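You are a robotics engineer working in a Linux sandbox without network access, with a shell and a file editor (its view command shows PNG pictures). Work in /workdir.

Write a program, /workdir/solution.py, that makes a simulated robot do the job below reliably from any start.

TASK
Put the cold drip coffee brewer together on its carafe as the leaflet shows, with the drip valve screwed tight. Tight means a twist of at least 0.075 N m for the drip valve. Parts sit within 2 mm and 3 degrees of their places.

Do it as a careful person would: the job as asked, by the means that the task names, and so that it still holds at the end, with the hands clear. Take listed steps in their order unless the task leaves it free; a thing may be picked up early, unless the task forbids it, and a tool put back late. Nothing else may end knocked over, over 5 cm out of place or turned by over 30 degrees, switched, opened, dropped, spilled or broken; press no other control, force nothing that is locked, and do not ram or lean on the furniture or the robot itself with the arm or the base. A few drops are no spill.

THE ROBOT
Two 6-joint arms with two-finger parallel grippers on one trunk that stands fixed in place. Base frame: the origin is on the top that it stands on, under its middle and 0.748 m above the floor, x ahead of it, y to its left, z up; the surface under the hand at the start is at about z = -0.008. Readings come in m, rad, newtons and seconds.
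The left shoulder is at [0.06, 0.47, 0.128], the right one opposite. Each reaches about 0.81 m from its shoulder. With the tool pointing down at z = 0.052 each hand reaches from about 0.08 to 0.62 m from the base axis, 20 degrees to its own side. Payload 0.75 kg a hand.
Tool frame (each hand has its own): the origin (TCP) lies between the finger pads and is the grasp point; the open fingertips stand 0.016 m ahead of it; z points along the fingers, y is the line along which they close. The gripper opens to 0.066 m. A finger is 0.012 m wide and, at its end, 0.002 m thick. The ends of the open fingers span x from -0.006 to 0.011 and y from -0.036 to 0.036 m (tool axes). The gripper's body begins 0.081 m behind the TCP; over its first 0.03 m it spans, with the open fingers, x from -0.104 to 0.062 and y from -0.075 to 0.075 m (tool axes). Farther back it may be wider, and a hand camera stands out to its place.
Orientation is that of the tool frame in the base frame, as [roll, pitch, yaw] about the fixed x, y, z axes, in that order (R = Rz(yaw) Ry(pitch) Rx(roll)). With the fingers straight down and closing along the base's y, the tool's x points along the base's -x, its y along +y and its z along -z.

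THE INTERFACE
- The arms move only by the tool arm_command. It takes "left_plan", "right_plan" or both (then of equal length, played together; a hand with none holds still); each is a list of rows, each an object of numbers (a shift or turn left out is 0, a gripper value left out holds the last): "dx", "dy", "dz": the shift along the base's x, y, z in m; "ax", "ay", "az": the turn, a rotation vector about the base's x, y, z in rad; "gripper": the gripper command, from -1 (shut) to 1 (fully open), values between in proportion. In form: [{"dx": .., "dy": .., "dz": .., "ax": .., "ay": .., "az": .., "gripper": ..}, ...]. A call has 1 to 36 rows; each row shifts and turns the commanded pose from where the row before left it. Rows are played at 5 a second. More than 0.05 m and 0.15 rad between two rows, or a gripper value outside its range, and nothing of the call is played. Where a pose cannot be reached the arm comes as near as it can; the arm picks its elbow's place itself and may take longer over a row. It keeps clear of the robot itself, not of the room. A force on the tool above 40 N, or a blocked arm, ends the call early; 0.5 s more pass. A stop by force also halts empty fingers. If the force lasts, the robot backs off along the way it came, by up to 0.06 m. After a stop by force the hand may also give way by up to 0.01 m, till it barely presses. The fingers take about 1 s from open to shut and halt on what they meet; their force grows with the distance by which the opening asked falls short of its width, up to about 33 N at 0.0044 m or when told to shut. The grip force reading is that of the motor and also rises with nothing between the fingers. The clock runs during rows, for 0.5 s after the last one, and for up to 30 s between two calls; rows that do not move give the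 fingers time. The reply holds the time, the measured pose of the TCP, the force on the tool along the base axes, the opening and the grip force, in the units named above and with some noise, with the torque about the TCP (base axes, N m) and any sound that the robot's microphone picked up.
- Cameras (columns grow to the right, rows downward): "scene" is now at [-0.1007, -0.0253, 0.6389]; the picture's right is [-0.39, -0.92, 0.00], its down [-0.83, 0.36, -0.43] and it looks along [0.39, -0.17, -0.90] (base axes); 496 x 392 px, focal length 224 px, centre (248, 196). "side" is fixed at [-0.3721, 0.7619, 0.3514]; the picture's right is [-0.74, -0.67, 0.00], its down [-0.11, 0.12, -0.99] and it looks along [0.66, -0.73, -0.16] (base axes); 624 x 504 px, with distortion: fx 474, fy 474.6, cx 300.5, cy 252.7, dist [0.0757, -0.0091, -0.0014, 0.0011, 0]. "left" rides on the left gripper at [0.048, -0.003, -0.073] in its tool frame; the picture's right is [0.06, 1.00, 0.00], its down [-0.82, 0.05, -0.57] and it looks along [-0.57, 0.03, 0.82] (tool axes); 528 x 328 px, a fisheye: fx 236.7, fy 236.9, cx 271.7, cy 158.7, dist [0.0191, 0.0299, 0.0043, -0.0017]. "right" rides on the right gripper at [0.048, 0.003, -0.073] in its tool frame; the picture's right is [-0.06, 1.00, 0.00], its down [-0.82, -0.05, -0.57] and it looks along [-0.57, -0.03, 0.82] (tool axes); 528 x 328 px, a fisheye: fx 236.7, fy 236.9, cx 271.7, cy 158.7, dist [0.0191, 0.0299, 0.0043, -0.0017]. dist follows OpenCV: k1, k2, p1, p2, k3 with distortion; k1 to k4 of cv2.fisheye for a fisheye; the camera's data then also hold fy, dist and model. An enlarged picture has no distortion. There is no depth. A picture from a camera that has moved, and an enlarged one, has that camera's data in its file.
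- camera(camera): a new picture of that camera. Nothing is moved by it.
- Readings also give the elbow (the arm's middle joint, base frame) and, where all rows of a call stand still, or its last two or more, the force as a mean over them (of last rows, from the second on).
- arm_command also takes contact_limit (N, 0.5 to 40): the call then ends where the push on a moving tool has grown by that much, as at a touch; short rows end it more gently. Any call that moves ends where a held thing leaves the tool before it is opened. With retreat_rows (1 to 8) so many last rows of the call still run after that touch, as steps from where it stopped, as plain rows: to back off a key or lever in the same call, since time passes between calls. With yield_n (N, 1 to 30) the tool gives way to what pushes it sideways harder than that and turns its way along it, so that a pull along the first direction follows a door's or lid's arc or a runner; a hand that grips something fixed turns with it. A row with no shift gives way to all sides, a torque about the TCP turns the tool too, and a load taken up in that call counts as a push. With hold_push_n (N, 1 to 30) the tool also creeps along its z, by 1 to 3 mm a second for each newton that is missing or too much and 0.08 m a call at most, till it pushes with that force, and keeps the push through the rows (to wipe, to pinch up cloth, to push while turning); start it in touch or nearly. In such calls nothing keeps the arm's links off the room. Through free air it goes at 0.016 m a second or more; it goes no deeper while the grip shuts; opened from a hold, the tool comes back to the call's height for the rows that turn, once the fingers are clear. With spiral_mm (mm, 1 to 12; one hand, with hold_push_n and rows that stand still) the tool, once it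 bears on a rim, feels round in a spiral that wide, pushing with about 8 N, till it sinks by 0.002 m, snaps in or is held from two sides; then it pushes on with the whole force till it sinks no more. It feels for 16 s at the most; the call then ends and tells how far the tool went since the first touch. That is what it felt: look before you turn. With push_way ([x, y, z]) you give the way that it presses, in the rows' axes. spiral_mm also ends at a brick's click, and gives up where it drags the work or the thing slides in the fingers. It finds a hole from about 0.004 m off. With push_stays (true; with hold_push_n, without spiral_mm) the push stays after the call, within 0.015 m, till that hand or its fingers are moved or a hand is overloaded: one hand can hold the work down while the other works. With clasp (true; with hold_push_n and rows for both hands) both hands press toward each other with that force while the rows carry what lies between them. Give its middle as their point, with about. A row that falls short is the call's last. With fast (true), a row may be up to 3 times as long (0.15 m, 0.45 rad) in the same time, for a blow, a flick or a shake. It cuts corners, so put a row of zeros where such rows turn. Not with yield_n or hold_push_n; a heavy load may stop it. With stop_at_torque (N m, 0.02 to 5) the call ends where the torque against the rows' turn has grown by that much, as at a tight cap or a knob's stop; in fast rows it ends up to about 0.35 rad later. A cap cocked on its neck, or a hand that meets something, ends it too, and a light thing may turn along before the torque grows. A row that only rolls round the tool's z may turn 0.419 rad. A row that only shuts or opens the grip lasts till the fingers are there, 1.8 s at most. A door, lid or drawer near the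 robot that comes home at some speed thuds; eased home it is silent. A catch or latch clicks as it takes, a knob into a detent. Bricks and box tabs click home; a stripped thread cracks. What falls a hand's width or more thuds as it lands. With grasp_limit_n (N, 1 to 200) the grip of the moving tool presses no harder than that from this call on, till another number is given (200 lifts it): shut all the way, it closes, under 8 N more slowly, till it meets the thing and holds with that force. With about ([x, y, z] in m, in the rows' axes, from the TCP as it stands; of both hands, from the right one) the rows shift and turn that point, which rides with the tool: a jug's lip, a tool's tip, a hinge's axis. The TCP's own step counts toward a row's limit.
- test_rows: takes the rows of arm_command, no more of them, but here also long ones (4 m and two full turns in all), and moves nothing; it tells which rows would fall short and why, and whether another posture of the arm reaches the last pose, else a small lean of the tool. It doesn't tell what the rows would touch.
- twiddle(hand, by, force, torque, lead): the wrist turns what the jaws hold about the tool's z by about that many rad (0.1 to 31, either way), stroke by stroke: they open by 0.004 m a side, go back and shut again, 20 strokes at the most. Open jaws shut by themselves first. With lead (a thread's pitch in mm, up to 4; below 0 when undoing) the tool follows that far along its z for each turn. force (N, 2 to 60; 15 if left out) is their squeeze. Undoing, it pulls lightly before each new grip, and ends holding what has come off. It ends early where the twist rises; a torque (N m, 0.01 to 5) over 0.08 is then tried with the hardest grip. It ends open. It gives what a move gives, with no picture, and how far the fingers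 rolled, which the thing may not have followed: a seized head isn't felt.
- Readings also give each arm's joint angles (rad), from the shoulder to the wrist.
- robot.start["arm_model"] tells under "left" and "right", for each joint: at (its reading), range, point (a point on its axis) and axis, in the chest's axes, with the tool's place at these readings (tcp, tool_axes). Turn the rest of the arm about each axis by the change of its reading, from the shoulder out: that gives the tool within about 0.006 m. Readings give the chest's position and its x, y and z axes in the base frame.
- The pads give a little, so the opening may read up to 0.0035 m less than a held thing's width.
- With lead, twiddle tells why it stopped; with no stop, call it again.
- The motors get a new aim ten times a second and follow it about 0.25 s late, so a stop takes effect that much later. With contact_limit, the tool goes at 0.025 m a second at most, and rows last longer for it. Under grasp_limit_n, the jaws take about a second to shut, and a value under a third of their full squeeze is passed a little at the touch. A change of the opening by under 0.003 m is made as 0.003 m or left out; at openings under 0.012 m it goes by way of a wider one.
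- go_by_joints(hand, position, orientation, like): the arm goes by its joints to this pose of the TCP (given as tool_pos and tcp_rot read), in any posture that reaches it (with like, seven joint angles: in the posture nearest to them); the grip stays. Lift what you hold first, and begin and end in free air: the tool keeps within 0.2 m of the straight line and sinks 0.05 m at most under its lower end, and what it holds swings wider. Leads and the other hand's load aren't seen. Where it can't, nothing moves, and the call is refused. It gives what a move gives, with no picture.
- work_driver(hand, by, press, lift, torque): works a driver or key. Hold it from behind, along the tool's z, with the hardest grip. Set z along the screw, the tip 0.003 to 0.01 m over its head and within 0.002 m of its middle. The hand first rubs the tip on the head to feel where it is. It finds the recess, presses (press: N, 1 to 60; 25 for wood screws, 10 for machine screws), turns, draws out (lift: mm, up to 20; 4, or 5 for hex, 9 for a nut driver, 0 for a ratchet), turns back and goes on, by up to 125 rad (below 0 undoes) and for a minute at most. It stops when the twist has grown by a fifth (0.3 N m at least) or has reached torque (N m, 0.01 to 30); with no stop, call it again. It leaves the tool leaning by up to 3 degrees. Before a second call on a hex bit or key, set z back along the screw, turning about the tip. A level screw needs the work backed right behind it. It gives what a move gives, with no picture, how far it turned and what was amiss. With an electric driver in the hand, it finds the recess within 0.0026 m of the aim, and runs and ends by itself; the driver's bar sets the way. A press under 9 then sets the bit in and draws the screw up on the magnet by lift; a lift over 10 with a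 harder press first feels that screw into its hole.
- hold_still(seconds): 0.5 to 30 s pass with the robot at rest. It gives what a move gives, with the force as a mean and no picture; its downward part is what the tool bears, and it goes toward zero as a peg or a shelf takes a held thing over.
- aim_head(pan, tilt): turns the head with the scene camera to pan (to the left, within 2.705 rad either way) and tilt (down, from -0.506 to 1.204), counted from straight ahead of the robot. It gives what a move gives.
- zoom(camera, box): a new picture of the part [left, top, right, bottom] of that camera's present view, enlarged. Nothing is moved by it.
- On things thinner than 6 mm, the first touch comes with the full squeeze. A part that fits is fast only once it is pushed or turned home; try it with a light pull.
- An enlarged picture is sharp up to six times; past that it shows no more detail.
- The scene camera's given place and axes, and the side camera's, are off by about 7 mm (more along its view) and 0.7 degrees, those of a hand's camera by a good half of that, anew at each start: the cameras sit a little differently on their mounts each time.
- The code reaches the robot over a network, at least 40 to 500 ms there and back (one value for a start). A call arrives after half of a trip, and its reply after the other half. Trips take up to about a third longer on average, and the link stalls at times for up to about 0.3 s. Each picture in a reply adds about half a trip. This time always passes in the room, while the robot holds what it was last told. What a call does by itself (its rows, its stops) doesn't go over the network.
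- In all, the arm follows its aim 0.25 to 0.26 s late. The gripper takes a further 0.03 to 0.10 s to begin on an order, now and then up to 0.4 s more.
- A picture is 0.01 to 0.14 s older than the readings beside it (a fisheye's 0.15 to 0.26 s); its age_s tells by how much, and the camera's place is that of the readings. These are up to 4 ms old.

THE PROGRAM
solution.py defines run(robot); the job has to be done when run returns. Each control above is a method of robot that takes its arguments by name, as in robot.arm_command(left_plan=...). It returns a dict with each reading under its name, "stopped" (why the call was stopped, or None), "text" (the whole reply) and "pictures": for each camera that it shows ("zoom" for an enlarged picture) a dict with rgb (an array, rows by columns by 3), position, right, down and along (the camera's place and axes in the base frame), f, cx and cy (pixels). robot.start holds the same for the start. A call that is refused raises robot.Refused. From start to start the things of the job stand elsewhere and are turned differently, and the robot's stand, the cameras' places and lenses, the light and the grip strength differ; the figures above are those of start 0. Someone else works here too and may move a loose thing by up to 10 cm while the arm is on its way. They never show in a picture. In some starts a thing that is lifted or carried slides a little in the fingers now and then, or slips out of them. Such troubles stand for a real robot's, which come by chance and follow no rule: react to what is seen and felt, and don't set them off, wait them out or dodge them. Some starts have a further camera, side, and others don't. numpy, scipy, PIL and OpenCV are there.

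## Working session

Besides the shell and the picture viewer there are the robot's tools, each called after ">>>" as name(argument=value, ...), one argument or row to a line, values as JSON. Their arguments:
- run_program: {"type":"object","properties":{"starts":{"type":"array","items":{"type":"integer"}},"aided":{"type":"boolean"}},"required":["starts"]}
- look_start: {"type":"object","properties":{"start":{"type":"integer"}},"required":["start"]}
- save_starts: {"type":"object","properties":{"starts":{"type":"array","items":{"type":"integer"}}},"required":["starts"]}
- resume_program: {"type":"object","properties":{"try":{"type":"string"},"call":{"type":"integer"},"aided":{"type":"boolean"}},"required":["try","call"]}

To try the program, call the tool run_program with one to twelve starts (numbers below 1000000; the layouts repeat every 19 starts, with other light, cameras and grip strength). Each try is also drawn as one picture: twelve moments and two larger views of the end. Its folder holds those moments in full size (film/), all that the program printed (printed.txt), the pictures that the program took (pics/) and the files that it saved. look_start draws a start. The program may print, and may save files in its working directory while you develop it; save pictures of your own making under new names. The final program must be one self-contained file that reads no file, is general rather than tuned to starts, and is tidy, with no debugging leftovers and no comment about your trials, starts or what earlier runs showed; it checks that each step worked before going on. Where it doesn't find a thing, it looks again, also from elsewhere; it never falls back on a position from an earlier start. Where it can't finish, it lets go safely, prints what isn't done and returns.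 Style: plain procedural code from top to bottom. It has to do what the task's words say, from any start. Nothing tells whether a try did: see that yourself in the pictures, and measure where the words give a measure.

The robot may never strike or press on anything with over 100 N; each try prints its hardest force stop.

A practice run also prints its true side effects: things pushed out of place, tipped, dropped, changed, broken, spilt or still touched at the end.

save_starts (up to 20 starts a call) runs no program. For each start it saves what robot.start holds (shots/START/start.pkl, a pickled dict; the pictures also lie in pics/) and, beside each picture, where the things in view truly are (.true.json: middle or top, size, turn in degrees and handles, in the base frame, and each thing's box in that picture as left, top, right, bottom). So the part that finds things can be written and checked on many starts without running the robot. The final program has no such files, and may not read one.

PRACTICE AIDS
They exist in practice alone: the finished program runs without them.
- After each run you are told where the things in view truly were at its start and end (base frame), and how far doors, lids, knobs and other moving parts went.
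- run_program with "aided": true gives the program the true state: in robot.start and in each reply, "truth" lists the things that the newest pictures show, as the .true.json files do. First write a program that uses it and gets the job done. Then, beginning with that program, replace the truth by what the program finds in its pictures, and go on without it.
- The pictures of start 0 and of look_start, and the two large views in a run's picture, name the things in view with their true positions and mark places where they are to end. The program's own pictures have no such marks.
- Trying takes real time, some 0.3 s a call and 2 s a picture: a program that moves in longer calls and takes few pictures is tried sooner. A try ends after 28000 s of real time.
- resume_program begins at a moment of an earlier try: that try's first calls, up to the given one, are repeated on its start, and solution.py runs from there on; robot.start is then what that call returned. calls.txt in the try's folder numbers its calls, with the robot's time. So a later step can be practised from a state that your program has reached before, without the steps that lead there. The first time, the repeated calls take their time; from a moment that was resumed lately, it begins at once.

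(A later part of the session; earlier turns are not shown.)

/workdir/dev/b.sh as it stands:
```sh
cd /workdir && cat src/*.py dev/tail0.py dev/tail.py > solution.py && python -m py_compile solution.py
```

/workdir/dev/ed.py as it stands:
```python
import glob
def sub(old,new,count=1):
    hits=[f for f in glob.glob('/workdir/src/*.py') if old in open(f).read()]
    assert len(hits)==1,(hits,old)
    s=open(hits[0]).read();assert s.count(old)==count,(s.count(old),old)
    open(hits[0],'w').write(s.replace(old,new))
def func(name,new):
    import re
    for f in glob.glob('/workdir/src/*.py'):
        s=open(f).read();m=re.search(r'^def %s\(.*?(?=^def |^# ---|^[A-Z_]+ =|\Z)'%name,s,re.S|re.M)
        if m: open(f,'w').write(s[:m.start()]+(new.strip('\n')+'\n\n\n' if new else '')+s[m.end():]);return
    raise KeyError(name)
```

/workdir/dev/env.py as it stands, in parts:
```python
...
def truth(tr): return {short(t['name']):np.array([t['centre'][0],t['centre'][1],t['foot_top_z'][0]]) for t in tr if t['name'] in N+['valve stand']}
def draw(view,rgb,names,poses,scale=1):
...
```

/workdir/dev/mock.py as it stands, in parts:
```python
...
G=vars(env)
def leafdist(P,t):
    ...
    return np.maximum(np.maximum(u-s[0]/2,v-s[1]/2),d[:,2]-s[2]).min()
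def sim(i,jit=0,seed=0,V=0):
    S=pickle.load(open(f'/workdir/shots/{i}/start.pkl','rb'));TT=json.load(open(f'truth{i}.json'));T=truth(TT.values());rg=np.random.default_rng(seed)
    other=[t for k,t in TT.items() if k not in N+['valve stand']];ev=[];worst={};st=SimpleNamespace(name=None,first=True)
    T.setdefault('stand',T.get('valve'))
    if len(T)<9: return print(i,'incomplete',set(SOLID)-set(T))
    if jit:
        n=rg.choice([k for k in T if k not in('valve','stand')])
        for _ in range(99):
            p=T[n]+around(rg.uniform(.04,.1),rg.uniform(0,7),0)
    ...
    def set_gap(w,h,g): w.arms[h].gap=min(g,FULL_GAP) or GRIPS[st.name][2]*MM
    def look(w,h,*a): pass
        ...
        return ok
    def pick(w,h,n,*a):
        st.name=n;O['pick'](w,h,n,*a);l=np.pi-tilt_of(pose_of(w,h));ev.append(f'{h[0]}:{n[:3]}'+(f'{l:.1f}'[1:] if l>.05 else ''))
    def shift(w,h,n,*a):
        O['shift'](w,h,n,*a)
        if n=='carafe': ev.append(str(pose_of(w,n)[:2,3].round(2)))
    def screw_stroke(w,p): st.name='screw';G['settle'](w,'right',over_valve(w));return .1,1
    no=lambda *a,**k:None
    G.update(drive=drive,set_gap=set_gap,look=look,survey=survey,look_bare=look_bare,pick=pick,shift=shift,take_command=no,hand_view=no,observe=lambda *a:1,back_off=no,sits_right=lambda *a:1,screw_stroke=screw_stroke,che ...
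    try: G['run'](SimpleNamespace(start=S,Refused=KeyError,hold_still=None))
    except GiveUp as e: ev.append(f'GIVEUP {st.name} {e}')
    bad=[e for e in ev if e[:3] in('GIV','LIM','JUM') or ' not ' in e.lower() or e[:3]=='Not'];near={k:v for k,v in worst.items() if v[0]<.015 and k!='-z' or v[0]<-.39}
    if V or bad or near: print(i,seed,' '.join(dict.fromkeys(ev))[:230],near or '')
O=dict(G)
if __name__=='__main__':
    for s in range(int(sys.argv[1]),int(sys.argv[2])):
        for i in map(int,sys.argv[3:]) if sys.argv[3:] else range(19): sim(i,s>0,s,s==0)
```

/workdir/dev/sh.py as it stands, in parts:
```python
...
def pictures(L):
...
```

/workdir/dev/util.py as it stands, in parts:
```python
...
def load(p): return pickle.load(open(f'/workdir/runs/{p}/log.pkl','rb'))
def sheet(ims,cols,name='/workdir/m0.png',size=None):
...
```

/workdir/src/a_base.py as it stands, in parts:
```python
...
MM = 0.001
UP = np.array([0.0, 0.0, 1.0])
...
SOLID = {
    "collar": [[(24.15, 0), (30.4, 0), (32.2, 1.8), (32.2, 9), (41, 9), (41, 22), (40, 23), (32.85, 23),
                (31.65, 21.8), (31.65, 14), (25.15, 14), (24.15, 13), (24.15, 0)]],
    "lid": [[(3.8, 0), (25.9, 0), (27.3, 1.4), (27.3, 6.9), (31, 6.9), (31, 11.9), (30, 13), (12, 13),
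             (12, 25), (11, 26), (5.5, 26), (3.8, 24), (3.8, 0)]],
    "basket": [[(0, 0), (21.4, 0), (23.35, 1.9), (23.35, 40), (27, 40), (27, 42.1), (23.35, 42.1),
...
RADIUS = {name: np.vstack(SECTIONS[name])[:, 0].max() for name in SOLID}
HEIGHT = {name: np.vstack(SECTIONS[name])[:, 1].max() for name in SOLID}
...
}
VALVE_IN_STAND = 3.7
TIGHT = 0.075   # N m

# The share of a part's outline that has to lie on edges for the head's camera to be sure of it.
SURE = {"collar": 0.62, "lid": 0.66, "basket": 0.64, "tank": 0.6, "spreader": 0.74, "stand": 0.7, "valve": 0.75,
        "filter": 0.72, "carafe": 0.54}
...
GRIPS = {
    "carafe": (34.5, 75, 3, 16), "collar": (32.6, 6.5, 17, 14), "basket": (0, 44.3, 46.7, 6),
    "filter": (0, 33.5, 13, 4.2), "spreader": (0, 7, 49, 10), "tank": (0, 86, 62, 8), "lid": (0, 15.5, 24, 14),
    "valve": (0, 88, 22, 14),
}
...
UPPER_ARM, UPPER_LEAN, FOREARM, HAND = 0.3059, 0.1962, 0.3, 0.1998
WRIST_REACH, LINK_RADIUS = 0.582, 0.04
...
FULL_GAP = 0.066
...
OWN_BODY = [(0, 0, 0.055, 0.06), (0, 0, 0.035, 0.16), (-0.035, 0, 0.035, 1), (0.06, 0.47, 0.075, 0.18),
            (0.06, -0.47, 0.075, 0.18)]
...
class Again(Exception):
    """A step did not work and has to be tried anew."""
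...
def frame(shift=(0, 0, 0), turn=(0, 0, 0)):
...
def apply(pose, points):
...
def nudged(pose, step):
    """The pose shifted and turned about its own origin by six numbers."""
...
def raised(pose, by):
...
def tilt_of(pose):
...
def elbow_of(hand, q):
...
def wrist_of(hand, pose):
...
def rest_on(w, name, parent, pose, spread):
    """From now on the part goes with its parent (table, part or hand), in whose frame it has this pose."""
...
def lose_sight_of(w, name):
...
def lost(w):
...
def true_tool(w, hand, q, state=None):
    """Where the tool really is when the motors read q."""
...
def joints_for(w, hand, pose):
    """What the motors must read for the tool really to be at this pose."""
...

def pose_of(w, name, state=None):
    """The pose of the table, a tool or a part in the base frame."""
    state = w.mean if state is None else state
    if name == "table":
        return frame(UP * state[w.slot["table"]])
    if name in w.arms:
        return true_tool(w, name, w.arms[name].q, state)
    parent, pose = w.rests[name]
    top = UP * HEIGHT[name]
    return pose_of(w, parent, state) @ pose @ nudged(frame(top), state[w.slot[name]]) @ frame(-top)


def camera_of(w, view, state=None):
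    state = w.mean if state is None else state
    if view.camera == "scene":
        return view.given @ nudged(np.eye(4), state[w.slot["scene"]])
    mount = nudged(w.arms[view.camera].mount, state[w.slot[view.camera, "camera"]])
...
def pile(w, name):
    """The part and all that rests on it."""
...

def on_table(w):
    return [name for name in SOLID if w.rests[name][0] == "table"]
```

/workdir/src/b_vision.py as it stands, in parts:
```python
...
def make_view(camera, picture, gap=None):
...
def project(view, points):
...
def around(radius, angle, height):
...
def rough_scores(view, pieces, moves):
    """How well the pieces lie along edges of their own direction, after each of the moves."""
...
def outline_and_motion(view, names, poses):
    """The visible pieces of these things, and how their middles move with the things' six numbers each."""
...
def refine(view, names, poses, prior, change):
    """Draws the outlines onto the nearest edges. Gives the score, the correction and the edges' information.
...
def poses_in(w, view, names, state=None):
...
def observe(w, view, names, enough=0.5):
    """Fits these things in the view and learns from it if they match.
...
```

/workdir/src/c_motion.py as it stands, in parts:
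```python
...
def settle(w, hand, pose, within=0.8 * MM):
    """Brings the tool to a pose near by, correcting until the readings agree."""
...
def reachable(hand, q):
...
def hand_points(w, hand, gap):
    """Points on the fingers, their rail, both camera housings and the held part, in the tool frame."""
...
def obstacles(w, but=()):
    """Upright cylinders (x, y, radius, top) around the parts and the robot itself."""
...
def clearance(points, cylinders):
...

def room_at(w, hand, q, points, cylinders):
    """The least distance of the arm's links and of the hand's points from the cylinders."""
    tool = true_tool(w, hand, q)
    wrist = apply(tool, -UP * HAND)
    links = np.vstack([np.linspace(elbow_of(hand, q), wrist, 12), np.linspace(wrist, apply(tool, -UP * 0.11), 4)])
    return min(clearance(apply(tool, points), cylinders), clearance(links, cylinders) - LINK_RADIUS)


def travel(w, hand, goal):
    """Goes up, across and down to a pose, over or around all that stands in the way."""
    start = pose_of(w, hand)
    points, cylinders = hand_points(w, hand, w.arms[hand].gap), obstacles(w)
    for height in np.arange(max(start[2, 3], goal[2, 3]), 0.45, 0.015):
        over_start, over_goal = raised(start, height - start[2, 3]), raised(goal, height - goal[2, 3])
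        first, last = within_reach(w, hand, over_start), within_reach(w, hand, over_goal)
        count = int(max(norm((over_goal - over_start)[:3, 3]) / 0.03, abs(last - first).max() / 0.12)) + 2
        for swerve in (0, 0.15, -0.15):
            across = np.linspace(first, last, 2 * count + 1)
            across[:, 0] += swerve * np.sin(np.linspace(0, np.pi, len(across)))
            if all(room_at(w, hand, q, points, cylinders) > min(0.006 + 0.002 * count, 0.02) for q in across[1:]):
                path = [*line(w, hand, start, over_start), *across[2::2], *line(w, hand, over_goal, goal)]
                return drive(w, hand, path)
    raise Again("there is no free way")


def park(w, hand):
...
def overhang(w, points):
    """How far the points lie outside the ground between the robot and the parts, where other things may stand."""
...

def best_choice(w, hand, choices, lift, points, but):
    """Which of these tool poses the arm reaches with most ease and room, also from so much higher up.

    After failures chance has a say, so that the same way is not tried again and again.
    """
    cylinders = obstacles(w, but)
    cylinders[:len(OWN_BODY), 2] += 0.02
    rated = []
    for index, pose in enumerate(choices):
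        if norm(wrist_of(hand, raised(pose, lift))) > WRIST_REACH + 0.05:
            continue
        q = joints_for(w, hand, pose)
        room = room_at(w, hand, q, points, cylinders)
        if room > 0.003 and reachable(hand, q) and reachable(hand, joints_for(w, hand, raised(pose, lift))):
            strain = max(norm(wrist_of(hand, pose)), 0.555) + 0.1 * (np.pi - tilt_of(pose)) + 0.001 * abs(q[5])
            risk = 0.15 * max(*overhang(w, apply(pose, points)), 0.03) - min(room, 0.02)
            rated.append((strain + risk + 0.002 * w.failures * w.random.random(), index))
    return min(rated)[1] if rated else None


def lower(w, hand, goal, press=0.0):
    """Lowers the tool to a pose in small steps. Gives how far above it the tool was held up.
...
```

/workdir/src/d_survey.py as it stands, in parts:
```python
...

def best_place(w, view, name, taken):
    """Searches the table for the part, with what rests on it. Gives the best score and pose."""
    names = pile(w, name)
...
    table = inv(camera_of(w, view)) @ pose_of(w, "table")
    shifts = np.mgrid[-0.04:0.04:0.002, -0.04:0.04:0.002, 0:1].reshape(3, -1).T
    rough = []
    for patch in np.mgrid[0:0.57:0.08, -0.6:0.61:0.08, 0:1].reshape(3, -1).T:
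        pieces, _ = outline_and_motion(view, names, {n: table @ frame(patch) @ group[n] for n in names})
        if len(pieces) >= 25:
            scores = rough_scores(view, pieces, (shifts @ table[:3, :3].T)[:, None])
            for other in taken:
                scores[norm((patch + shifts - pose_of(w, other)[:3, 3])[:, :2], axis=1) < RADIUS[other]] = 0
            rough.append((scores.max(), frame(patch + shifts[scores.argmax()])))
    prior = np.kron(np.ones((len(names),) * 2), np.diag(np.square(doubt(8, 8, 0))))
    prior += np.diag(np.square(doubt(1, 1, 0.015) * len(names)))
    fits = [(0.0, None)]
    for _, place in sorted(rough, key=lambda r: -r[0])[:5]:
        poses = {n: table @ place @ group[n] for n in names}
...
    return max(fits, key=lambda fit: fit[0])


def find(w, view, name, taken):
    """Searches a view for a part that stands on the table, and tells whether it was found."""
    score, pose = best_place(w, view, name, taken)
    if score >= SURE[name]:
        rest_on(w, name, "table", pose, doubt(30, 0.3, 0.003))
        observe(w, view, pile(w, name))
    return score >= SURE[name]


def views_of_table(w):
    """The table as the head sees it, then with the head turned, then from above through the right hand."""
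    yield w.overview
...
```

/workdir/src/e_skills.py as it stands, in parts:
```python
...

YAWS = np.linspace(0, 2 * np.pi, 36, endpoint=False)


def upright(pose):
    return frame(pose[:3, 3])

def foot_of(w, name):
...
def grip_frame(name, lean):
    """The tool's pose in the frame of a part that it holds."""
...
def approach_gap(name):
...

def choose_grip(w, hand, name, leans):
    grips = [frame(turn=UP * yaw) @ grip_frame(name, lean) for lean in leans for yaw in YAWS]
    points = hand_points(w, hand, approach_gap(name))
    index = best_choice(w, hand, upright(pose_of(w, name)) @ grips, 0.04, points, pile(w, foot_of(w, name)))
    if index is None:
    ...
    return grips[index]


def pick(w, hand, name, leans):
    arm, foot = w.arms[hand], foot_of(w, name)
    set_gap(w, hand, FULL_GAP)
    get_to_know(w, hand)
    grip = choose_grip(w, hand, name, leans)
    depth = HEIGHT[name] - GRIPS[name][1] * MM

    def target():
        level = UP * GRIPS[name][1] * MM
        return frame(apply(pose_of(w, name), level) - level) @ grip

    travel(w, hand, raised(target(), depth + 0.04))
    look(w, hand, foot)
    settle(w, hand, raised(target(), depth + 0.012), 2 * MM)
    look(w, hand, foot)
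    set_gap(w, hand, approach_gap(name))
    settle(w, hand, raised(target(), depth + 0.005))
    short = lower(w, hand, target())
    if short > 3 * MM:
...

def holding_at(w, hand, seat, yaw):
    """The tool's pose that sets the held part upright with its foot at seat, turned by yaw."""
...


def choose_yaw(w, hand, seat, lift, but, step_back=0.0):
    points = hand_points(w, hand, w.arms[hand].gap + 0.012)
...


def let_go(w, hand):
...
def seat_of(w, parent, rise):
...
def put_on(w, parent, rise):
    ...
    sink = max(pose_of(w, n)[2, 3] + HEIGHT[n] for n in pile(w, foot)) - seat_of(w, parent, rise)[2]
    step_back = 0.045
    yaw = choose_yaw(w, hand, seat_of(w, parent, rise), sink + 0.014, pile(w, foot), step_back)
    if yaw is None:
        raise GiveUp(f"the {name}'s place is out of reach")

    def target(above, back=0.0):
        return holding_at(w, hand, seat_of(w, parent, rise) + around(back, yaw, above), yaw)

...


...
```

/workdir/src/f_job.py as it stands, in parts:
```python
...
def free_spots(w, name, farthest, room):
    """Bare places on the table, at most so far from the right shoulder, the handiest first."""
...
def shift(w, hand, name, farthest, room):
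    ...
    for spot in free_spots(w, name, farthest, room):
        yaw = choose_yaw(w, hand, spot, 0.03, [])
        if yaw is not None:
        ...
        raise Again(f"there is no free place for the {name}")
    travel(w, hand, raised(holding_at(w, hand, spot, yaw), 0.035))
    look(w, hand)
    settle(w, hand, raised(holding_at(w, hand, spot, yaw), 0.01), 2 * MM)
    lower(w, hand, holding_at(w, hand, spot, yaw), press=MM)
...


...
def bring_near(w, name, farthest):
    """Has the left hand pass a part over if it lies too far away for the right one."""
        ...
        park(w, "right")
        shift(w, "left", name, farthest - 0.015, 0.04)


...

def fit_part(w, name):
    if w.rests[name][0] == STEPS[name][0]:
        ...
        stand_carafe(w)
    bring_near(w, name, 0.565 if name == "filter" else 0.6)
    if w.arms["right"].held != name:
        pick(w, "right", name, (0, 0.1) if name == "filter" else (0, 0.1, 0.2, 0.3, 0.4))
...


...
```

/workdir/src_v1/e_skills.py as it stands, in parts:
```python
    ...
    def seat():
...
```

```bash
cd /workdir && rm -rf src_v2 && cp -r src src_v2 && cd dev && python - <<'E'
from ed import *
sub('''VALVE_IN_STAND = 3.7
''','''VALVE_IN_STAND = 3.7
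# The two corners of its cross-section on which a part lies when it has toppled.
TOPPLED = {"basket": ((23.35, 1.9), (27, 40)), "filter": ((19.6, 2.9), (6.5, 38.6)), "tank": ((31.1, 12.1), (31, 106)),
           "valve": ((3, 2), (11, 87))}
''')
func('pose_of','''
def pose_of(w, name, state=None):
    """The pose of the table, a tool or a part in the base frame.

    A part's error is a shift of its top and a turn about it, in the table's axes or else in its own.
    """
    state = w.mean if state is None else state
    if name == "table":
        return frame(UP * state[w.slot["table"]])
    if name in w.arms:
        return true_tool(w, name, w.arms[name].q, state)
    parent, pose = w.rests[name]
    top, error = UP * HEIGHT[name], state[w.slot[name]]
    at_top = nudged(pose @ frame(top), error) if parent == "table" else pose @ nudged(frame(top), error)
    return pose_of(w, parent, state) @ at_top @ frame(-top)
''')
sub('''def on_table(w):
    return [name for name in SOLID if w.rests[name][0] == "table"]
''','''def on_table(w):
    return [name for name in SOLID if w.rests[name][0] == "table"]


def is_toppled(w, name):
    """Whether the part lies on its side, or is held as it was picked up from there."""
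    return abs(w.rests[name][1][2, 2]) < np.cos(0.7)
''')
func('best_place','''
def ways_to_lie(name):
    """The poses of a toppled part on the table, all round the compass."""
    (r0, z0), (r1, z1) = np.array(TOPPLED[name]) * MM
    fallen = frame(turn=[0, np.arctan2(z1 - z0, r1 - r0), 0]) @ frame([-(r0 + r1) / 2, 0, -(z0 + z1) / 2])
    return [frame(turn=UP * heading) @ fallen for heading in np.arange(0, 2 * np.pi, 0.01 / HEIGHT[name])]


def best_place(w, view, name, attitudes, taken):
    """Searches the table for the part, with what rests on it. Gives the best score and pose."""
    names = pile(w, name)
    group = {n: inv(pose_of(w, name)) @ pose_of(w, n) for n in names}
    table = inv(camera_of(w, view)) @ pose_of(w, "table")
    shifts = np.mgrid[-0.04:0.04:0.002, -0.04:0.04:0.002, 0:1].reshape(3, -1).T
    rough = []
    for patch in np.mgrid[0:0.57:0.08, -0.6:0.61:0.08, 0:1].reshape(3, -1).T:
        free = np.ones(len(shifts), bool)
        for other in taken:
            free &= norm((patch + shifts - pose_of(w, other)[:3, 3])[:, :2], axis=1) > RADIUS[other]
        for place in frame(patch) @ attitudes:
            pieces, _ = outline_and_motion(view, names, {n: table @ place @ group[n] for n in names})
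            if len(pieces) >= 25:
                scores = free * rough_scores(view, pieces, (shifts @ table[:3, :3].T)[:, None])
                rough.append((scores.max(), frame(shifts[scores.argmax()]) @ place))
    prior = np.kron(np.ones((len(names),) * 2), np.diag(np.square(doubt(8, 8, 0))))
    prior += np.diag(np.square(doubt(1, 1, 0.015, 0.04 * tilt_of(attitudes[0])) * len(names)))
    fits = [(0.0, None)]
    for _, place in sorted(rough, key=lambda r: -r[0])[:4 + len(attitudes)]:
        poses = {n: table @ place @ group[n] for n in names}
        fits.append((refine(view, names, poses, prior, np.zeros(len(prior)))[0], place))
    return max(fits, key=lambda fit: fit[0])
''')
func('find','''
def find(w, view, name, taken):
    """Searches a view for a part on the table, and tells whether it was found."""
    score, pose = best_place(w, view, name, [np.eye(4)], taken)
    if score < SURE[name] and name in TOPPLED and w.places:
        score, pose = best_place(w, view, name, ways_to_lie(name), taken)
    if score >= SURE[name]:
        rest_on(w, name, "table", pose, doubt(30, 0.3, 0.003, 0.06 * tilt_of(pose)))
        observe(w, view, pile(w, name))
    return score >= SURE[name]
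''')
func('doubt','''
def doubt(sideways, along, tilt, spin=0):
    return [sideways * MM, sideways * MM, along * MM, tilt, tilt, spin]
''')
E
cat > lt.py <<'E'
from fs import *
run,key,name=sys.argv[1:4]
SN=pickle.load(open(glob.glob('/workdir/runs/%s*/snap.pkl'%run)[0],'rb'))
w=SimpleNamespace(**pickle.loads(SN[[k for k in SN if k[-1]==key][0]]))
P=pictures(load(run));T=[P[c][1] for c in sorted(P) if P[c][0]=='scene' and c>int(sys.argv[4])][:12]
rgb=np.vstack([np.hstack([t['rgb'] for t in T[i:i+4]]) for i in (0,4,8)]);v=make_view('scene',{**T[0],'rgb':rgb})
lose_sight_of(w,name);taken=[n for n in on_table(w) if n!=name]
print(best_place(w,v,name,[np.eye(4)],taken)[0])
t=time.time();s,p=best_place(w,v,name,ways_to_lie(name),taken);print(s,apply(p,UP*HEIGHT[name]/2).round(3),time.time()-t)
rest_on(w,name,'table',p,doubt(30,.3,.003,.1));print(observe(w,v,[name]))
po=poses_in(w,v,[*w.rests]);im=draw(v,rgb,[name],po);c=project(v,apply(po[name],UP*HEIGHT[name]/2)).astype(int)
sheet([x[max(0,c[1]-150):c[1]+150,max(0,c[0]-150):c[0]+150] for x in (rgb,im)],2,size=450)
E
python lt.py 025_start26 tank tank 223
```

```text
0.5471401165426815
0.8011338641367919 [ 0.34 -0.33  0.03] 133.63274788856506
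0.8186454662602255
```

View /workdir/m0.png

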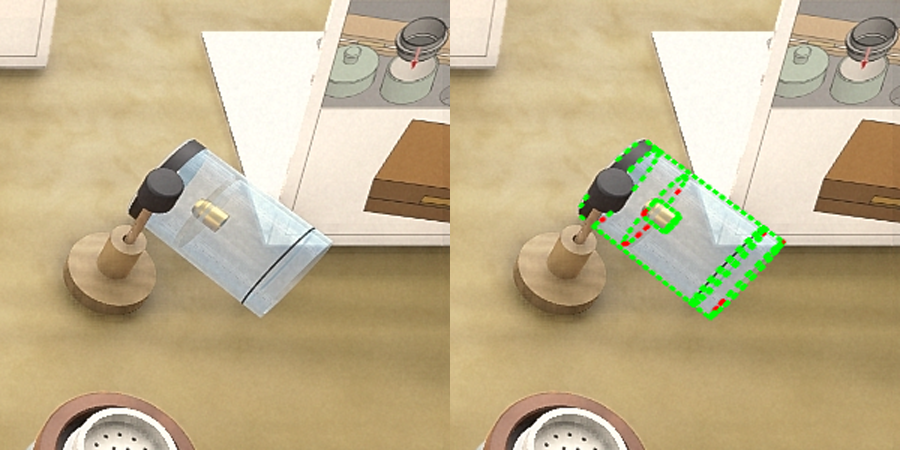

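```bash
cd /workdir/dev && python - <<'E'
from ed import *
func('find','''
def find(w, view, name, taken):
    """Searches a view for a part on the table, and tells whether it was found. One that got lost may have toppled."""
    fits = [best_place(w, view, name, [np.eye(4)], taken)]
    if w.places and name in lost(w) and name in TOPPLED and fits[0][0] < SURE[name] + 0.08:
        fits.append(best_place(w, view, name, ways_to_lie(name), taken))
    score, pose = max(fits, key=lambda fit: fit[0])
    if score >= SURE[name]:
        rest_on(w, name, "table", pose, doubt(30, 0.3, 0.003, 0.06 * tilt_of(pose)))
        observe(w, view, pile(w, name))
    return score >= SURE[name]
''')
func('room_at','''
def room_at(w, hand, q, points, cylinders):
    """The least distance of the arm and the hand's points from the cylinders, and of the hand's body from the table."""
    tool = true_tool(w, hand, q)
    wrist = apply(tool, -UP * HAND)
    links = np.vstack([np.linspace(elbow_of(hand, q), wrist, 12), np.linspace(wrist, apply(tool, -UP * 0.11), 4)])
    over_table = apply(tool, points[points[:, 2] < -0.05])[:, 2].min() - pose_of(w, "table")[2, 3]
    return min(clearance(apply(tool, points), cylinders), clearance(links, cylinders) - LINK_RADIUS, over_table)
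''')
sub('''    points, cylinders = hand_points(w, hand, w.arms[hand].gap), obstacles(w)
''','''    points = hand_points(w, hand, w.arms[hand].gap)
    cylinders = np.vstack([obstacles(w), [0, 0, 2, pose_of(w, "table")[2, 3]]])
''')
func('best_choice','''
def best_choice(w, hand, choices, points, but):
    """Which of the choices, each a tool pose and the poses that lead to it, the arm reaches with most ease and room.

    After failures chance has a say, so that the same way is not tried again and again.
    """
    cylinders = obstacles(w, but)
    cylinders[:len(OWN_BODY), 2] += 0.02
    rated = []
    for index, poses in enumerate(choices):
        if any(norm(wrist_of(hand, pose)) > WRIST_REACH + 0.05 for pose in poses):
            continue
        joints = [joints_for(w, hand, pose) for pose in poses]
        room = min(room_at(w, hand, q, points, cylinders) if reachable(hand, q) else 0 for q in joints)
        if room > 0.003:
            strain = max(norm(wrist_of(hand, poses[0])), 0.555) - 0.1 * tilt_of(poses[0]) + 0.001 * abs(joints[0][5])
            risk = 0.15 * max(*overhang(w, apply(poses[0], points)), 0.03) - min(room, 0.02)
            rated.append((strain + risk + 0.002 * w.failures * w.random.random(), index))
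    return min(rated)[1] if rated else None
''')
func('upright','')
func('choose_grip','''
def grips_for(w, name, leans):
    """Groups of tool poses in the part's frame, the better ones first.

    A toppled part is taken aslant over its top and a little below its axis, so that the hand can turn it upright.
    """
    if not is_toppled(w, name):
        return [[frame(turn=UP * yaw) @ grip_frame(name, lean) for lean in leans for yaw in YAWS]]
    sides = [(np.pi, -1)] if name == "valve" else [(np.pi, -1), (0, 1)]
    return [[frame([3 * MM, 0, 3 * MM], UP * yaw) @ grip_frame(name, side * lean) for yaw, side in sides]
            for lean in np.arange(0.75, 1.6, 0.05)]


def grip_pose(w, name, grip):
    """Where the tool has to be for this grip. The small lean of a standing part is left out."""
    pose, level = pose_of(w, name), UP * GRIPS[name][1] * MM
    return (pose if is_toppled(w, name) else frame(apply(pose, level) - level)) @ grip


def choose_grip(w, hand, name, leans):
    points = hand_points(w, hand, approach_gap(name))
    for grips in grips_for(w, name, leans):
        choices = [[pose, raised(pose, 0.04)] for pose in grip_pose(w, name, grips)]
        index = best_choice(w, hand, choices, points, pile(w, foot_of(w, name)))
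        if index is not None:
            return grips[index]
    return None
''')
sub('''    depth = HEIGHT[name] - GRIPS[name][1] * MM

    def target():
        level = UP * GRIPS[name][1] * MM
        return frame(apply(pose_of(w, name), level) - level) @ grip

    travel(w, hand, raised(target(), depth + 0.04))
    look(w, hand, foot)
    settle(w, hand, raised(target(), depth + 0.012), 2 * MM)
    look(w, hand, foot)
    set_gap(w, hand, approach_gap(name))
    settle(w, hand, raised(target(), depth + 0.005))
''','''    if grip is None:
        w.surveyed = False
        raise Again(f"I cannot get at the {name}")
    depth = RADIUS[name] + 0.006 if is_toppled(w, name) else HEIGHT[name] - GRIPS[name][1] * MM

    def target(above=0.0):
        return raised(grip_pose(w, name, grip), above)

    travel(w, hand, target(depth + 0.04))
    look(w, hand, foot)
    settle(w, hand, target(depth + 0.012), 2 * MM)
    look(w, hand, foot)
    set_gap(w, hand, approach_gap(name))
    settle(w, hand, target(depth + 0.005))
''')
func('holding_at','''
def holding_at(w, hand, seat, yaw, above=0.0, back=0.0):
    """The tool's pose, turned by yaw, that holds its part upright with the foot so far above and behind a seat."""
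    grip = inv(pose_of(w, w.arms[hand].held)) @ pose_of(w, hand)
    return frame(seat + around(back, yaw, above), UP * (yaw - np.arctan2(-grip[0, 1], grip[1, 1]))) @ grip
''')
func('choose_yaw','''
def choose_yaw(w, hand, seat, but, *approach):
    points = hand_points(w, hand, w.arms[hand].gap + 0.012)
    choices = [[holding_at(w, hand, seat, yaw, *offset) for offset in ((0, 0), *approach)] for yaw in YAWS]
    index = best_choice(w, hand, choices, points, but)
    return None if index is None else YAWS[index]
''')
sub('''    step_back = 0.045
    yaw = choose_yaw(w, hand, seat_of(w, parent, rise), sink + 0.014, pile(w, foot), step_back)
''','''    step_back = 0.12 if is_toppled(w, name) else 0.045
    yaw = choose_yaw(w, hand, seat_of(w, parent, rise), pile(w, foot), (sink + 0.014, 0), (sink + 0.014, step_back))
''')
sub('holding_at(w, hand, seat_of(w, parent, rise) + around(back, yaw, above), yaw)','holding_at(w, hand, seat_of(w, parent, rise), yaw, above, back)')
sub('choose_yaw(w, hand, spot, 0.03, [])','choose_yaw(w, hand, spot, [], (0.03, 0))')
sub('raised(holding_at(w, hand, spot, yaw), 0.035)','holding_at(w, hand, spot, yaw, 0.035)')
sub('raised(holding_at(w, hand, spot, yaw), 0.01)','holding_at(w, hand, spot, yaw, 0.01)')
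sub('''def fit_part(w, name):''','''def stand_up(w, name):
    """Sets a toppled part on its foot, with the hand that can get at it."""
    holder = w.rests[name][0]
    if holder == "table":
        holder = "left" if choose_grip(w, "right", name, ()) is None else "right"
    if holder == "left":
        park(w, "right")
    shift(w, holder, name, 0.55, 0.04)


def fit_part(w, name):''')
sub('''    bring_near(w, name, 0.565 if name == "filter" else 0.6)
''','''    if name != "valve":
        if is_toppled(w, name):
            stand_up(w, name)
        bring_near(w, name, 0.565 if name == "filter" else 0.6)
''')
E
bash b.sh
python - <<'E'
s=open('/workdir/dev/mock.py').read()
s=s.replace("def sim(i,jit=0,seed=0,V=0):","def sim(i,jit=0,seed=0,V=0,fall=None):")
s=s.replace("    def shift(w,h,n,*a):","""    def fit_part(w,n):
        if n==fall and not hasattr(st,'fell'):
            st.fell=1;a=pose_of(w,n)[:3,3];b=pose_of(w,'carafe')[:3,3];A=ways_to_lie(n);ev.clear();worst.clear()
            for _ in range(999):
                p=(a+(b-a)*rg.uniform(0,.8)+rg.normal(0,.03,3))*[1,1,0];P=frame(p)@A[rg.integers(len(A))]
                pts=apply(P,np.linspace(0,HEIGHT[n],6)[:,None]*UP)*[1,1,0]-UP
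                if clearance(pts,obstacles(w,[n]))>RADIUS[n] and all(leafdist(pts*[1,1,0],t)>RADIUS[n] for t in other): break
            rest_on(w,n,'table',P,doubt(0,0,0));ev.append(f'{p[:2].round(2)} {np.degrees(np.arctan2(P[1,2],P[0,2])):.0f}')
        O['fit_part'](w,n)
        if n==fall: raise StopIteration
    def shift(w,h,n,*a):""")
s=s.replace("G.update(drive","G.update(fit_part=fit_part,start_afresh=lambda w:O['start_afresh'](w) if st.first else 0,drive")
s=s.replace("    except GiveUp as e: ev","    except StopIteration: pass\n    except GiveUp as e: ev")
s=s.replace("sim(i,s>0,s,s==0)","sim(i,s>0 and not F,s*19+i if F else s,s==0,F)").replace("O=dict(G)","import os;F=os.environ.get('F');O=dict(G)")
open('/workdir/dev/mock.py','w').write(s)
E
nproc; for f in tank valve basket filter; do (F=$f OMP_NUM_THREADS=1 timeout 560 python mock.py 0 1 > mk_$f.txt 2>&1 &) ; done; sleep 240; for f in tank valve basket filter; do echo == $f; sed 's/Not done.*tight//; s/^\([0-9]*\) [0-9]* /\1 /' mk_$f.txt | cut -c1-130; done
```

```text
2
== tank
0 [ 0.22 -0.23] 59 r:tan.8 r:tan 
1 [ 0.21 -0.22] 108 r:tan.8 r:tan 
2 [ 0.34 -0.22] 119 r:tan.8 r:tan 
3 [ 0.39 -0.32] -122 r:tan.8 r:tan {'tea': (-0.03, 'tank')}
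4 [ 0.26 -0.09] -144 r:tan.3 r:tan 
5 [ 0.33 -0.18] -9 r:tan.8 r:tan 
6 [ 0.33 -0.15] -117 r:tan.2 r:tan 
7 [ 0.23 -0.19] 108 r:tan.8 r:tan 
8 [ 0.19 -0.21] -133 r:tan.6 r:tan 
9 [ 0.25 -0.19] -128 r:tan.6 r:tan 
10 [ 0.37 -0.11] -176 r:tan.2 r:tan 
11 [ 0.24 -0.04] 173 r:tan.6 r:tan 
12 [ 0.32 -0.23] -155 r:tan.6 r:tan 
13 [ 0.37 -0.31] 54 r:tan.8 r:tan {'brewer': (-0.016, 'tank')}
14 [ 0.23 -0.08] -133 r:tan.7 r:tan 
15 [ 0.32 -0.18] 157 r:tan.3 r:tan 
16 [ 0.22 -0.2 ] 0 r:tan.4 r:tan 
17 [ 0.22 -0.2 ] 76  (I cannot get at the tank). 
18 [ 0.28 -0.11] -14 r:tan.8 r:tan 
== valve
== basket
== filter
```

```bash
cd /workdir/dev && python - <<'E'
from mock import *
out=[]
for i in range(19):
    TT=json.load(open(f'truth{i}.json'));T=truth(TT.values());w=SimpleNamespace(places=[p[:2] for p in T.values()])
    g=np.mgrid[0:.7:.005,-.8:.3:.005,0:1].reshape(3,-1).T;o=overhang(w,g);r=[]
    for k,t in TT.items():
        if 'leaf' in k and 'arcade' not in k:
            a=np.radians(t['yaw']);d=g[:,:2]-t['centre'][:2];u=abs(d@[np.cos(a),np.sin(a)]);v=abs(d@[-np.sin(a),np.cos(a)])
            m=(u<t['size'][0]/2)&(v<.0965);r.append((k[0],int(o[m].min()*1000)))
    out.append(' '.join('%s%d'%x for x in sorted(r)))
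print(out)
E
sleep 280; for f in valve basket filter; do echo == $f; sed 's/Not done.*tight//; s/^\([0-9]*\) [0-9]* /\1 /' mk_$f.txt | cut -c1-110; done
```

```text
['t55', '', '', 't68', 'b32 t46', '', 'b82', 'b76', 'b69 t41', '', 'b96', '', '', 'b84', '', 'b104', '', '', 'b72 t63']
== valve
0 [ 0.24 -0.31] 61 r:val.1  (the valve's place is out of reach). Not done: clear the hands (the valve's place 
1 [ 0.31 -0.37] 89  (I cannot get at the valve). 
2 [ 0.21 -0.24] 117  (I cannot get at the valve). 
3 [ 0.18 -0.29] 11  (I cannot get at the valve). 
4 [ 0.22 -0.22] -143 r:val.6 
5 [ 0.26 -0.29] -82 r:val.7 
6 [ 0.4  -0.35] 150 r:val.1  (the valve's place is out of reach). Not done: clear the hands (the valve's place
7 [ 0.2 -0.2] 106 r:val.7 
8 [ 0.21 -0.33] -132 r:val  (the valve's place is out of reach). Not done: clear the hands (the valve's place 
9 [ 0.26 -0.23] -132 r:val.5 
10 [ 0.23 -0.25] -60 r:val.7 
11 [ 0.24 -0.26] 172  (I cannot get at the valve). 
12 [ 0.27 -0.33] -154  (I cannot get at the valve). 
13 [ 0.17 -0.26] 139 r:val.7 
14 [ 0.21 -0.32] 117  (I cannot get at the valve). 
15 [ 0.24 -0.23] 156  (I cannot get at the valve). 
16 [ 0.26 -0.34] -93 r:val.7  (the valve's place is out of reach). 
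17 [ 0.22 -0.18] 11 r:val.7 
18 [ 0.31 -0.18] -110  (I cannot get at the valve). 
== basket
== filter
```

```bash
cd /workdir/dev && pkill -f mock.py; python - <<'E'
from ed import *
func('grips_for','''
def grips_for(w, name, leans):
    """Tool poses in the part's frame that lean so far from the vertical.

    A toppled part is gripped a little below its axis, with the hand leaning over its top.
    """
    if not is_toppled(w, name):
        return [frame(turn=UP * yaw) @ grip_frame(name, lean) for lean in leans for yaw in YAWS]
    fallen = tilt_of(ways_to_lie(name)[0])
    ways = [(np.pi, lean - fallen) for lean in leans]
    ways += [(0, fallen - lean) for lean in leans if name != "valve" or lean in STEEP]
    return [frame([3 * MM, 0, 3 * MM], UP * yaw) @ grip_frame(name, lean) for yaw, lean in ways]
''')
func('choose_grip','''
def choose_grip(w, hand, name, leans):
    grips = grips_for(w, name, leans)
    choices = [[pose, raised(pose, 0.04)] for pose in grip_pose(w, name, grips)]
    index = best_choice(w, hand, choices, hand_points(w, hand, approach_gap(name)), pile(w, foot_of(w, name)))
    return None if index is None else grips[index]
''')
sub('''YAWS = np.linspace(0, 2 * np.pi, 36, endpoint=False)
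''','''YAWS = np.linspace(0, 2 * np.pi, 36, endpoint=False)
# Leans of the tool: to move a standing part, to move a toppled one, and to turn a toppled one upright.
MOVING = {"left": (0.25, 0.35, 0.5, 0.62), "right": (0, 0.15, 0.3, 0.45, 0.6)}
STEEP, ASLANT = (0, 0.12), (0.76, 0.68)
''')
sub('''        if room > 0.003:
            strain = max(norm(wrist_of(hand, poses[0])), 0.555) - 0.1 * tilt_of(poses[0]) + 0.001 * abs(joints[0][5])
            risk = 0.15 * max(*overhang(w, apply(poses[0], points)), 0.03) - min(room, 0.02)
''','''        body = apply(poses[0], points)
        if room > 0.003 and max(overhang(w, body) - 0.5 * body[:, 2]) < 0.09 + 0.015 * w.failures:
            strain = max(norm(wrist_of(hand, poses[0])), 0.555) - 0.1 * tilt_of(poses[0]) + 0.001 * abs(joints[0][5])
            risk = 0.15 * max(*overhang(w, body), 0.03) - min(room, 0.02)
''')
func('shift','''
def set_down(w, hand, groups, next_grips=()):
    """Puts the held part on the table, in the best pose of the first group that has a fit one.

    A pose is fit if the hand gets there, with its present grip and with the next ones.
    """
    name = w.arms[hand].held
    points = hand_points(w, hand, w.arms[hand].gap + 0.012)
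    grips = [present_grip(w, hand), *next_grips]
    for places in groups:
        choices = [[raised(place @ grip, above) for grip in grips[::-1] for above in (0, 0.03)] for place in places]
        index = best_choice(w, hand, choices, points, [])
        if index is not None:
            break
    else:
        w.surveyed = False
        raise Again(f"there is no free place for the {name}")
    place = places[index]
    travel(w, hand, raised(place @ present_grip(w, hand), 0.035))
    look(w, hand)
    settle(w, hand, raised(place @ present_grip(w, hand), 0.01), 2 * MM)
    lower(w, hand, place @ present_grip(w, hand), press=MM)
    rest_on(w, name, "table", inv(pose_of(w, "table")) @ place, doubt(3, 0.3, 0.003, 0.03 * tilt_of(place)))
    let_go(w, hand)
    look(w, hand, name)
    if hand == "left":
        park(w, hand)


def shift(w, hand, name, farthest, room):
    """Stands a part on a free place of the table, at most so far from the right shoulder."""
    pick(w, hand, name, ASLANT if is_toppled(w, name) else MOVING[hand])
    set_down(w, hand, ([frame(spot, UP * yaw) for yaw in YAWS] for spot in free_spots(w, name, farthest, room)))
''')
sub('''def holding_at(''','''def present_grip(w, hand):
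    return inv(pose_of(w, w.arms[hand].held)) @ pose_of(w, hand)


def holding_at(''')
sub('''    grip = inv(pose_of(w, w.arms[hand].held)) @ pose_of(w, hand)
''','''    grip = present_grip(w, hand)
''')
sub('''    arm, foot = w.arms[hand], foot_of(w, name)
    set_gap(w, hand, FULL_GAP)
''','''    """Takes a part up, unless the hand has it already."""
    arm = w.arms[hand]
    if arm.held == name:
        return
    foot = foot_of(w, name)
    park(w, "right" if hand == "left" else "left")
    set_gap(w, hand, FULL_GAP)
''')
sub('''        park(w, "right")
        shift(w, "left", name, farthest - 0.015, 0.04)''','''        shift(w, "left", name, farthest - 0.015, 0.04)''')
func('stand_up','''
def lay_ready(w, hand, name):
    """Lays a toppled part where there is room, turned so that the hand can take it aslant."""
    pick(w, hand, name, STEEP)
    groups = (frame(spot) @ ways_to_lie(name) for spot in free_spots(w, name, 0.5, 0.1)[::3])
    set_down(w, hand, groups, grips_for(w, name, ASLANT[:1]) if hand == "right" else [])


def pick_toppled(w, name):
    """Gets a toppled part into the right hand in a grip that can turn it upright."""
    holder, pose = w.rests[name]
    if holder == "left" or (holder == "table" and choose_grip(w, "right", name, STEEP + ASLANT) is None):
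        lay_ready(w, "left", name)
    if tilt_of(pose) < np.pi - 1.3 if holder == "right" else choose_grip(w, "right", name, ASLANT) is None:
        lay_ready(w, "right", name)
    pick(w, "right", name, ASLANT)
''')
sub('''    if name != "valve":
        if is_toppled(w, name):
            stand_up(w, name)
        bring_near(w, name, 0.565 if name == "filter" else 0.6)
    if w.arms["right"].held != name:
        pick(w, "right", name, (0, 0.1) if name == "filter" else (0, 0.1, 0.2, 0.3, 0.4))
''','''    if is_toppled(w, name):
        pick_toppled(w, name)
        if name != "valve":
            shift(w, "right", name, 0.55, 0.04)
    bring_near(w, name, 0.565 if name == "filter" else 0.6)
    pick(w, "right", name, (0, 0.1) if name == "filter" else (0, 0.1, 0.2, 0.3, 0.4))
''')
E
bash b.sh; export OMP_NUM_THREADS=1; for f in valve filter; do (F=$f timeout 560 python -u mock.py 0 1 > mk_$f.txt 2>&1 &) ; done; sleep 420; for f in valve filter; do echo == $f; sed 's/Not done.*tight//; s/^\([0-9]*\) [0-9]* /\1 /' mk_$f.txt | cut -c1-110; done
```

```text
== valve
0 [ 0.24 -0.31] 61 r:val r:val.7 
1 [ 0.31 -0.37] 89  (I cannot get at the valve). 
2 [ 0.21 -0.24] 117  (I cannot get at the valve). 
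3 [ 0.18 -0.29] 11  (I cannot get at the valve). 
4 [ 0.22 -0.22] -143 r:val r:val.7 {'brewer': (0.009, 'valve')}
5 [ 0.26 -0.29] -82 r:val.7 
6 [ 0.4  -0.35] 150  (I cannot get at the valve). 
7 [ 0.2 -0.2] 106 r:val.7 
8 [ 0.21 -0.33] -132 r:val r:val.7 
9 [ 0.26 -0.23] -132 r:val r:val.7 
10 [ 0.23 -0.25] -60 r:val.7 
11 [ 0.24 -0.26] 172  (I cannot get at the valve). 
12 [ 0.27 -0.33] -154  (I cannot get at the valve). 
13 [ 0.17 -0.26] 139 r:val.7 
14 [ 0.21 -0.32] 117  (I cannot get at the valve). 
15 [ 0.24 -0.23] 156  (I cannot get at the valve). 
16 [ 0.26 -0.34] -93 r:val r:val.7  (the valve's place is out of reach). 
17 [ 0.22 -0.18] 11 r:val.7 
18 [ 0.31 -0.18] -110  (I cannot get at the valve). 
== filter
```

```bash
cd /workdir/dev && pkill -f mock.py; cat > dbg.py <<'E'
import mock,sys
from mock import *
bc=G['best_choice'];seen=[0]
def best_choice(w,hand,choices,points,but):
    r=bc(w,hand,choices,points,but)
    if r is None and is_toppled(w,sys.argv[1]):
        cyl=obstacles(w,but);cyl[:5,2]+=.02
        print(hand,len(choices),'brewer',pose_of(w,'carafe')[:2,3],'stand',pose_of(w,'stand')[:2,3])
        for poses in choices[::max(1,len(choices)//6)]:
            s=''
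            for p in poses[:1]+poses[2:]:
                q=joints_for(w,hand,p);b=apply(p,points);s+=' %s %d room %.0f oh %.0f|'%(q.round(1),reachable(hand,q),room_at(w,hand,q,points,cyl)*1e3,1e3*max(overhang(w,b)-.5*b[:,2]))
            print('  ',poses[0][:3,3],s)
        seen[0]+=1
        if seen[0]>=int(sys.argv[2]): seen[0]=0;raise StopIteration
    return r
G['best_choice']=best_choice
for i in map(int,sys.argv[3:]): sim(i,0,i,1,sys.argv[1])
E
python dbg.py valve 2 1 2 16 | sed 's/  */ /g'; python dbg.py filter 2 1| sed 's/  */ /g'
```

```text
right 6 brewer [ 0.3 -0.26] stand [ 0.27 -0.47]
 [ 0.31 -0.33 0.02] [ 0.5 0. 2.3 -0. 0.8 2.1] 1 room -19 oh 33|
 [ 0.31 -0.33 0.02] [ 0.6 0.1 2.2 -0.1 0.9 2.3] 1 room -23 oh 28|
 [ 0.31 -0.32 0.02] [ 0.9 0.4 1.9 -0.5 1.4 2.7] 1 room -53 oh 25|
 [ 0.31 -0.32 0.02] [ 0.8 0.4 2. -0.4 1.4 2.6] 1 room -59 oh 22|
 [ 0.31 -0.32 0.02] [ 0.5 0. 2.3 0. 0.8 -1. ] 1 room -19 oh 31|
 [ 0.31 -0.32 0.02] [ 0.6 0.1 2.2 -0.1 0.9 -0.9] 1 room -31 oh 27|
left 4 brewer [ 0.3 -0.26] stand [ 0.27 -0.47]
 [ 0.31 -0.33 0.02] [-1.3 1.3 0.2 0. 1.7 0.3] 0 room 19 oh 33|
 [ 0.31 -0.33 0.02] [-1.3 1.3 0.2 -0. 1.6 0.3] 0 room 16 oh 28|
 [ 0.31 -0.32 0.02] [-1.3 1.3 0.2 0. 1.7 -2.8] 0 room 50 oh 31|
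 [ 0.31 -0.32 0.02] [-1.3 1.3 0.2 -0. 1.6 -2.8] 0 room 35 oh 27|
1 1 [ 0.31 -0.37] 89 
right 6 brewer [ 0.12 -0.23] stand [ 0.26 -0.23]
 [ 0.19 -0.21 0.02] [ 1.1 0. 2.3 -0. 0.8 2.2] 1 room -16 oh -90|
 [ 0.19 -0.2 0.02] [ 1.2 0.1 2.2 -0.1 0.9 2.3] 1 room -26 oh -111|
 [ 0.19 -0.19 0.02] [ 1.4 0.5 1.9 -0.4 1.5 2.7] 1 room -15 oh -90|
 [ 0.19 -0.2 0.02] [ 1.4 0.4 1.9 -0.4 1.4 2.7] 1 room -17 oh -95|
 [ 0.19 -0.2 0.02] [ 1.1 0.1 2.2 0. 0.8 -0.9] 1 room -24 oh -119|
 [ 0.19 -0.2 0.02] [ 1.2 0.1 2.2 -0.1 0.9 -0.8] 1 room -28 oh -120|
left 4 brewer [ 0.12 -0.23] stand [ 0.26 -0.23]
 [ 0.19 -0.21 0.02] [-1.4 1.2 0.2 0. 1.7 -0.3] 0 room 1 oh -90|
 [ 0.19 -0.2 0.02] [-1.4 1.2 0.2 0. 1.6 -0.3] 0 room -12 oh -111|
 [ 0.19 -0.2 0.02] [-1.4 1.2 0.2 -0. 1.7 2.9] 0 room 0 oh -119|
 [ 0.19 -0.2 0.02] [-1.4 1.2 0.2 0. 1.6 2.9] 0 room -12 oh -120|
2 2 [ 0.21 -0.24] 117 
right 2 brewer [ 0.2 -0.3] stand [ 0.33 -0.28]
 [ 0.25 -0.39 0.02] [-0.3 -0. 2.7 0.9 1. -2.5] 1 room 20 oh 127|
 [ 0.25 -0.39 0.02] [-0.3 -0.1 2.7 0.9 0.9 -2.4] 1 room 21 oh 121|
right 36 brewer [ 0.2 -0.3] stand [ 0.33 -0.28]
 [ 0.21 -0.3 0.23] [ 0.5 -0.1 1.8 0.4 2.1 0.6] 1 room 103 oh -67| [0.4 0.3 1. 0.5 2.5 0.7] 0 room 173 oh -12|
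 [ 0.2 -0.29 0.23] [ 1. 0.1 1.7 -0.1 2.2 -0.1] 0 room 104 oh -125| [ 1. 0.6 0.5 -0.1 2.8 -0.2] 0 room 123 oh -190|
 [ 0.19 -0.29 0.23] [ 1.4 -0.1 1.9 -0.5 2. -0.8] 1 room 95 oh -125| [ 1.6 0.2 1.2 -0.6 2.4 -0.8] 0 room 17 oh -185|
 [ 0.18 -0.3 0.23] [ 1.7 -0.6 2.3 -0.8 1.6 -1.4] 1 room 57 oh -110| [ 2.3 -0.5 1.9 -0.7 2.2 -1.2] 0 room 73 oh -39|
 [ 0.19 -0.31 0.23] [ 0.6 -1. 2.5 0.4 1. 2.6] 1 room 50 oh -87| [-1.6 -0.9 2.1 0.7 2.6 1. ] 0 room 50 oh -80|
 [ 0.2 -0.31 0.23] [ 0.2 -0.5 2.2 0.7 1.7 1.2] 1 room 69 oh -15| [-0.2 -0.3 1.7 0.7 2.2 1.1] 0 room 108 oh 57|
16 16 [ 0.26 -0.34] -93 r:val r:val.7 
right 4 brewer [ 0.3 -0.26] stand [ 0.27 -0.47]
 [ 0.32 -0.02 0.02] [ 1.2 1.3 0.2 -0.6 2.1 2.2] 0 room -0 oh 35|
 [ 0.32 -0.02 0.02] [ 1.2 1.3 0.2 -0.5 2.1 2.2] 0 room 6 oh 29|
 [ 0.32 -0.01 0.01] [ 1.2 1.3 0.2 -0.6 2.1 -1. ] 0 room -3 oh 92|
 [ 0.32 -0.01 0.01] [ 1.2 1.3 0.2 -0.5 2.1 -0.9] 0 room 3 oh 84|
1 1 [ 0.33 -0.04] 115 r:fil r:fil.7 
```

```bash
cd /workdir/dev && python - <<'E'
from ed import *
sub('STEEP, ASLANT = (0, 0.12), (0.76, 0.68)','STEEP, ASLANT = (0, 0.12, -0.35), (0.76, 0.68)')
sub('''    return [frame([3 * MM, 0, 3 * MM], UP * yaw) @ grip_frame(name, lean) for yaw, lean in ways]
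''','''    return [frame([3 * MM, 0, 3 * MM], UP * (yaw + aside)) @ grip_frame(name, lean)
            for yaw, lean in ways for aside in (0, -0.28, 0.28)]
''')
sub('grips_for(w, name, ASLANT[:1]) if hand == "right" else [])','grips_for(w, name, ASLANT)[:1] if hand == "right" else [])')
sub('step_back = 0.12 if','step_back = 0.09 if')
sub('''        joints = [joints_for(w, hand, pose) for pose in poses]
        room = min(room_at(w, hand, q, points, cylinders) if reachable(hand, q) else 0 for q in joints)
        body = apply(poses[0], points)
''','''        joints = [joints_for(w, hand, pose) for pose in poses]
        if not all(reachable(hand, q) for q in joints):
            continue
        room, body = min(room_at(w, hand, q, points, cylinders) for q in joints), apply(poses[0], points)
''')
E
bash b.sh; export OMP_NUM_THREADS=1; cat > mk.sh <<'E'
for i in $(seq 0 18); do F=$1 timeout 60 python -u mock.py 0 1 $i 2>&1 || echo $i timeout; done > mk_$1.txt
E
(bash mk.sh valve; bash mk.sh basket) > /dev/null 2>&1 & (bash mk.sh filter; bash mk.sh tank) >/dev/null 2>&1 & sleep 570
```

```text
(no output)
```

```bash
cd /workdir/dev; for k in $(seq 56); do pgrep -f mk.sh >/dev/null || break; sleep 10; done; for f in valve filter basket tank; do echo == $f $(wc -l < mk_$f.txt) ; grep 'Not\|time\|{\|LIM\|JUM\|Err' mk_$f.txt | sed 's/Not done.*tight//; s/^\([0-9]*\) [0-9]* /\1 /' | cut -c1-110; done
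```

```text
== valve 19
2 [ 0.21 -0.24] 117  (I cannot get at the valve). 
11 [ 0.24 -0.26] 172  (I cannot get at the valve). 
12 [ 0.27 -0.33] -154  (I cannot get at the valve). 
18 [ 0.31 -0.18] -110  (I cannot get at the valve). 
== filter 19
1 timeout
3 timeout
6 timeout
7 timeout
9 [ 0.26 -0.15] -131  (I cannot get at the filter). 
10 timeout
11 timeout
12 timeout
14 timeout
16 timeout
== basket 19
== tank 19
3 [ 0.39 -0.32] -122 r:tan.7 r:tan {'tea': (-0.027, 'tank')}
13 [ 0.37 -0.31] 54 r:tan.7 r:tan {'brewer': (0.001, 'tank')}
```

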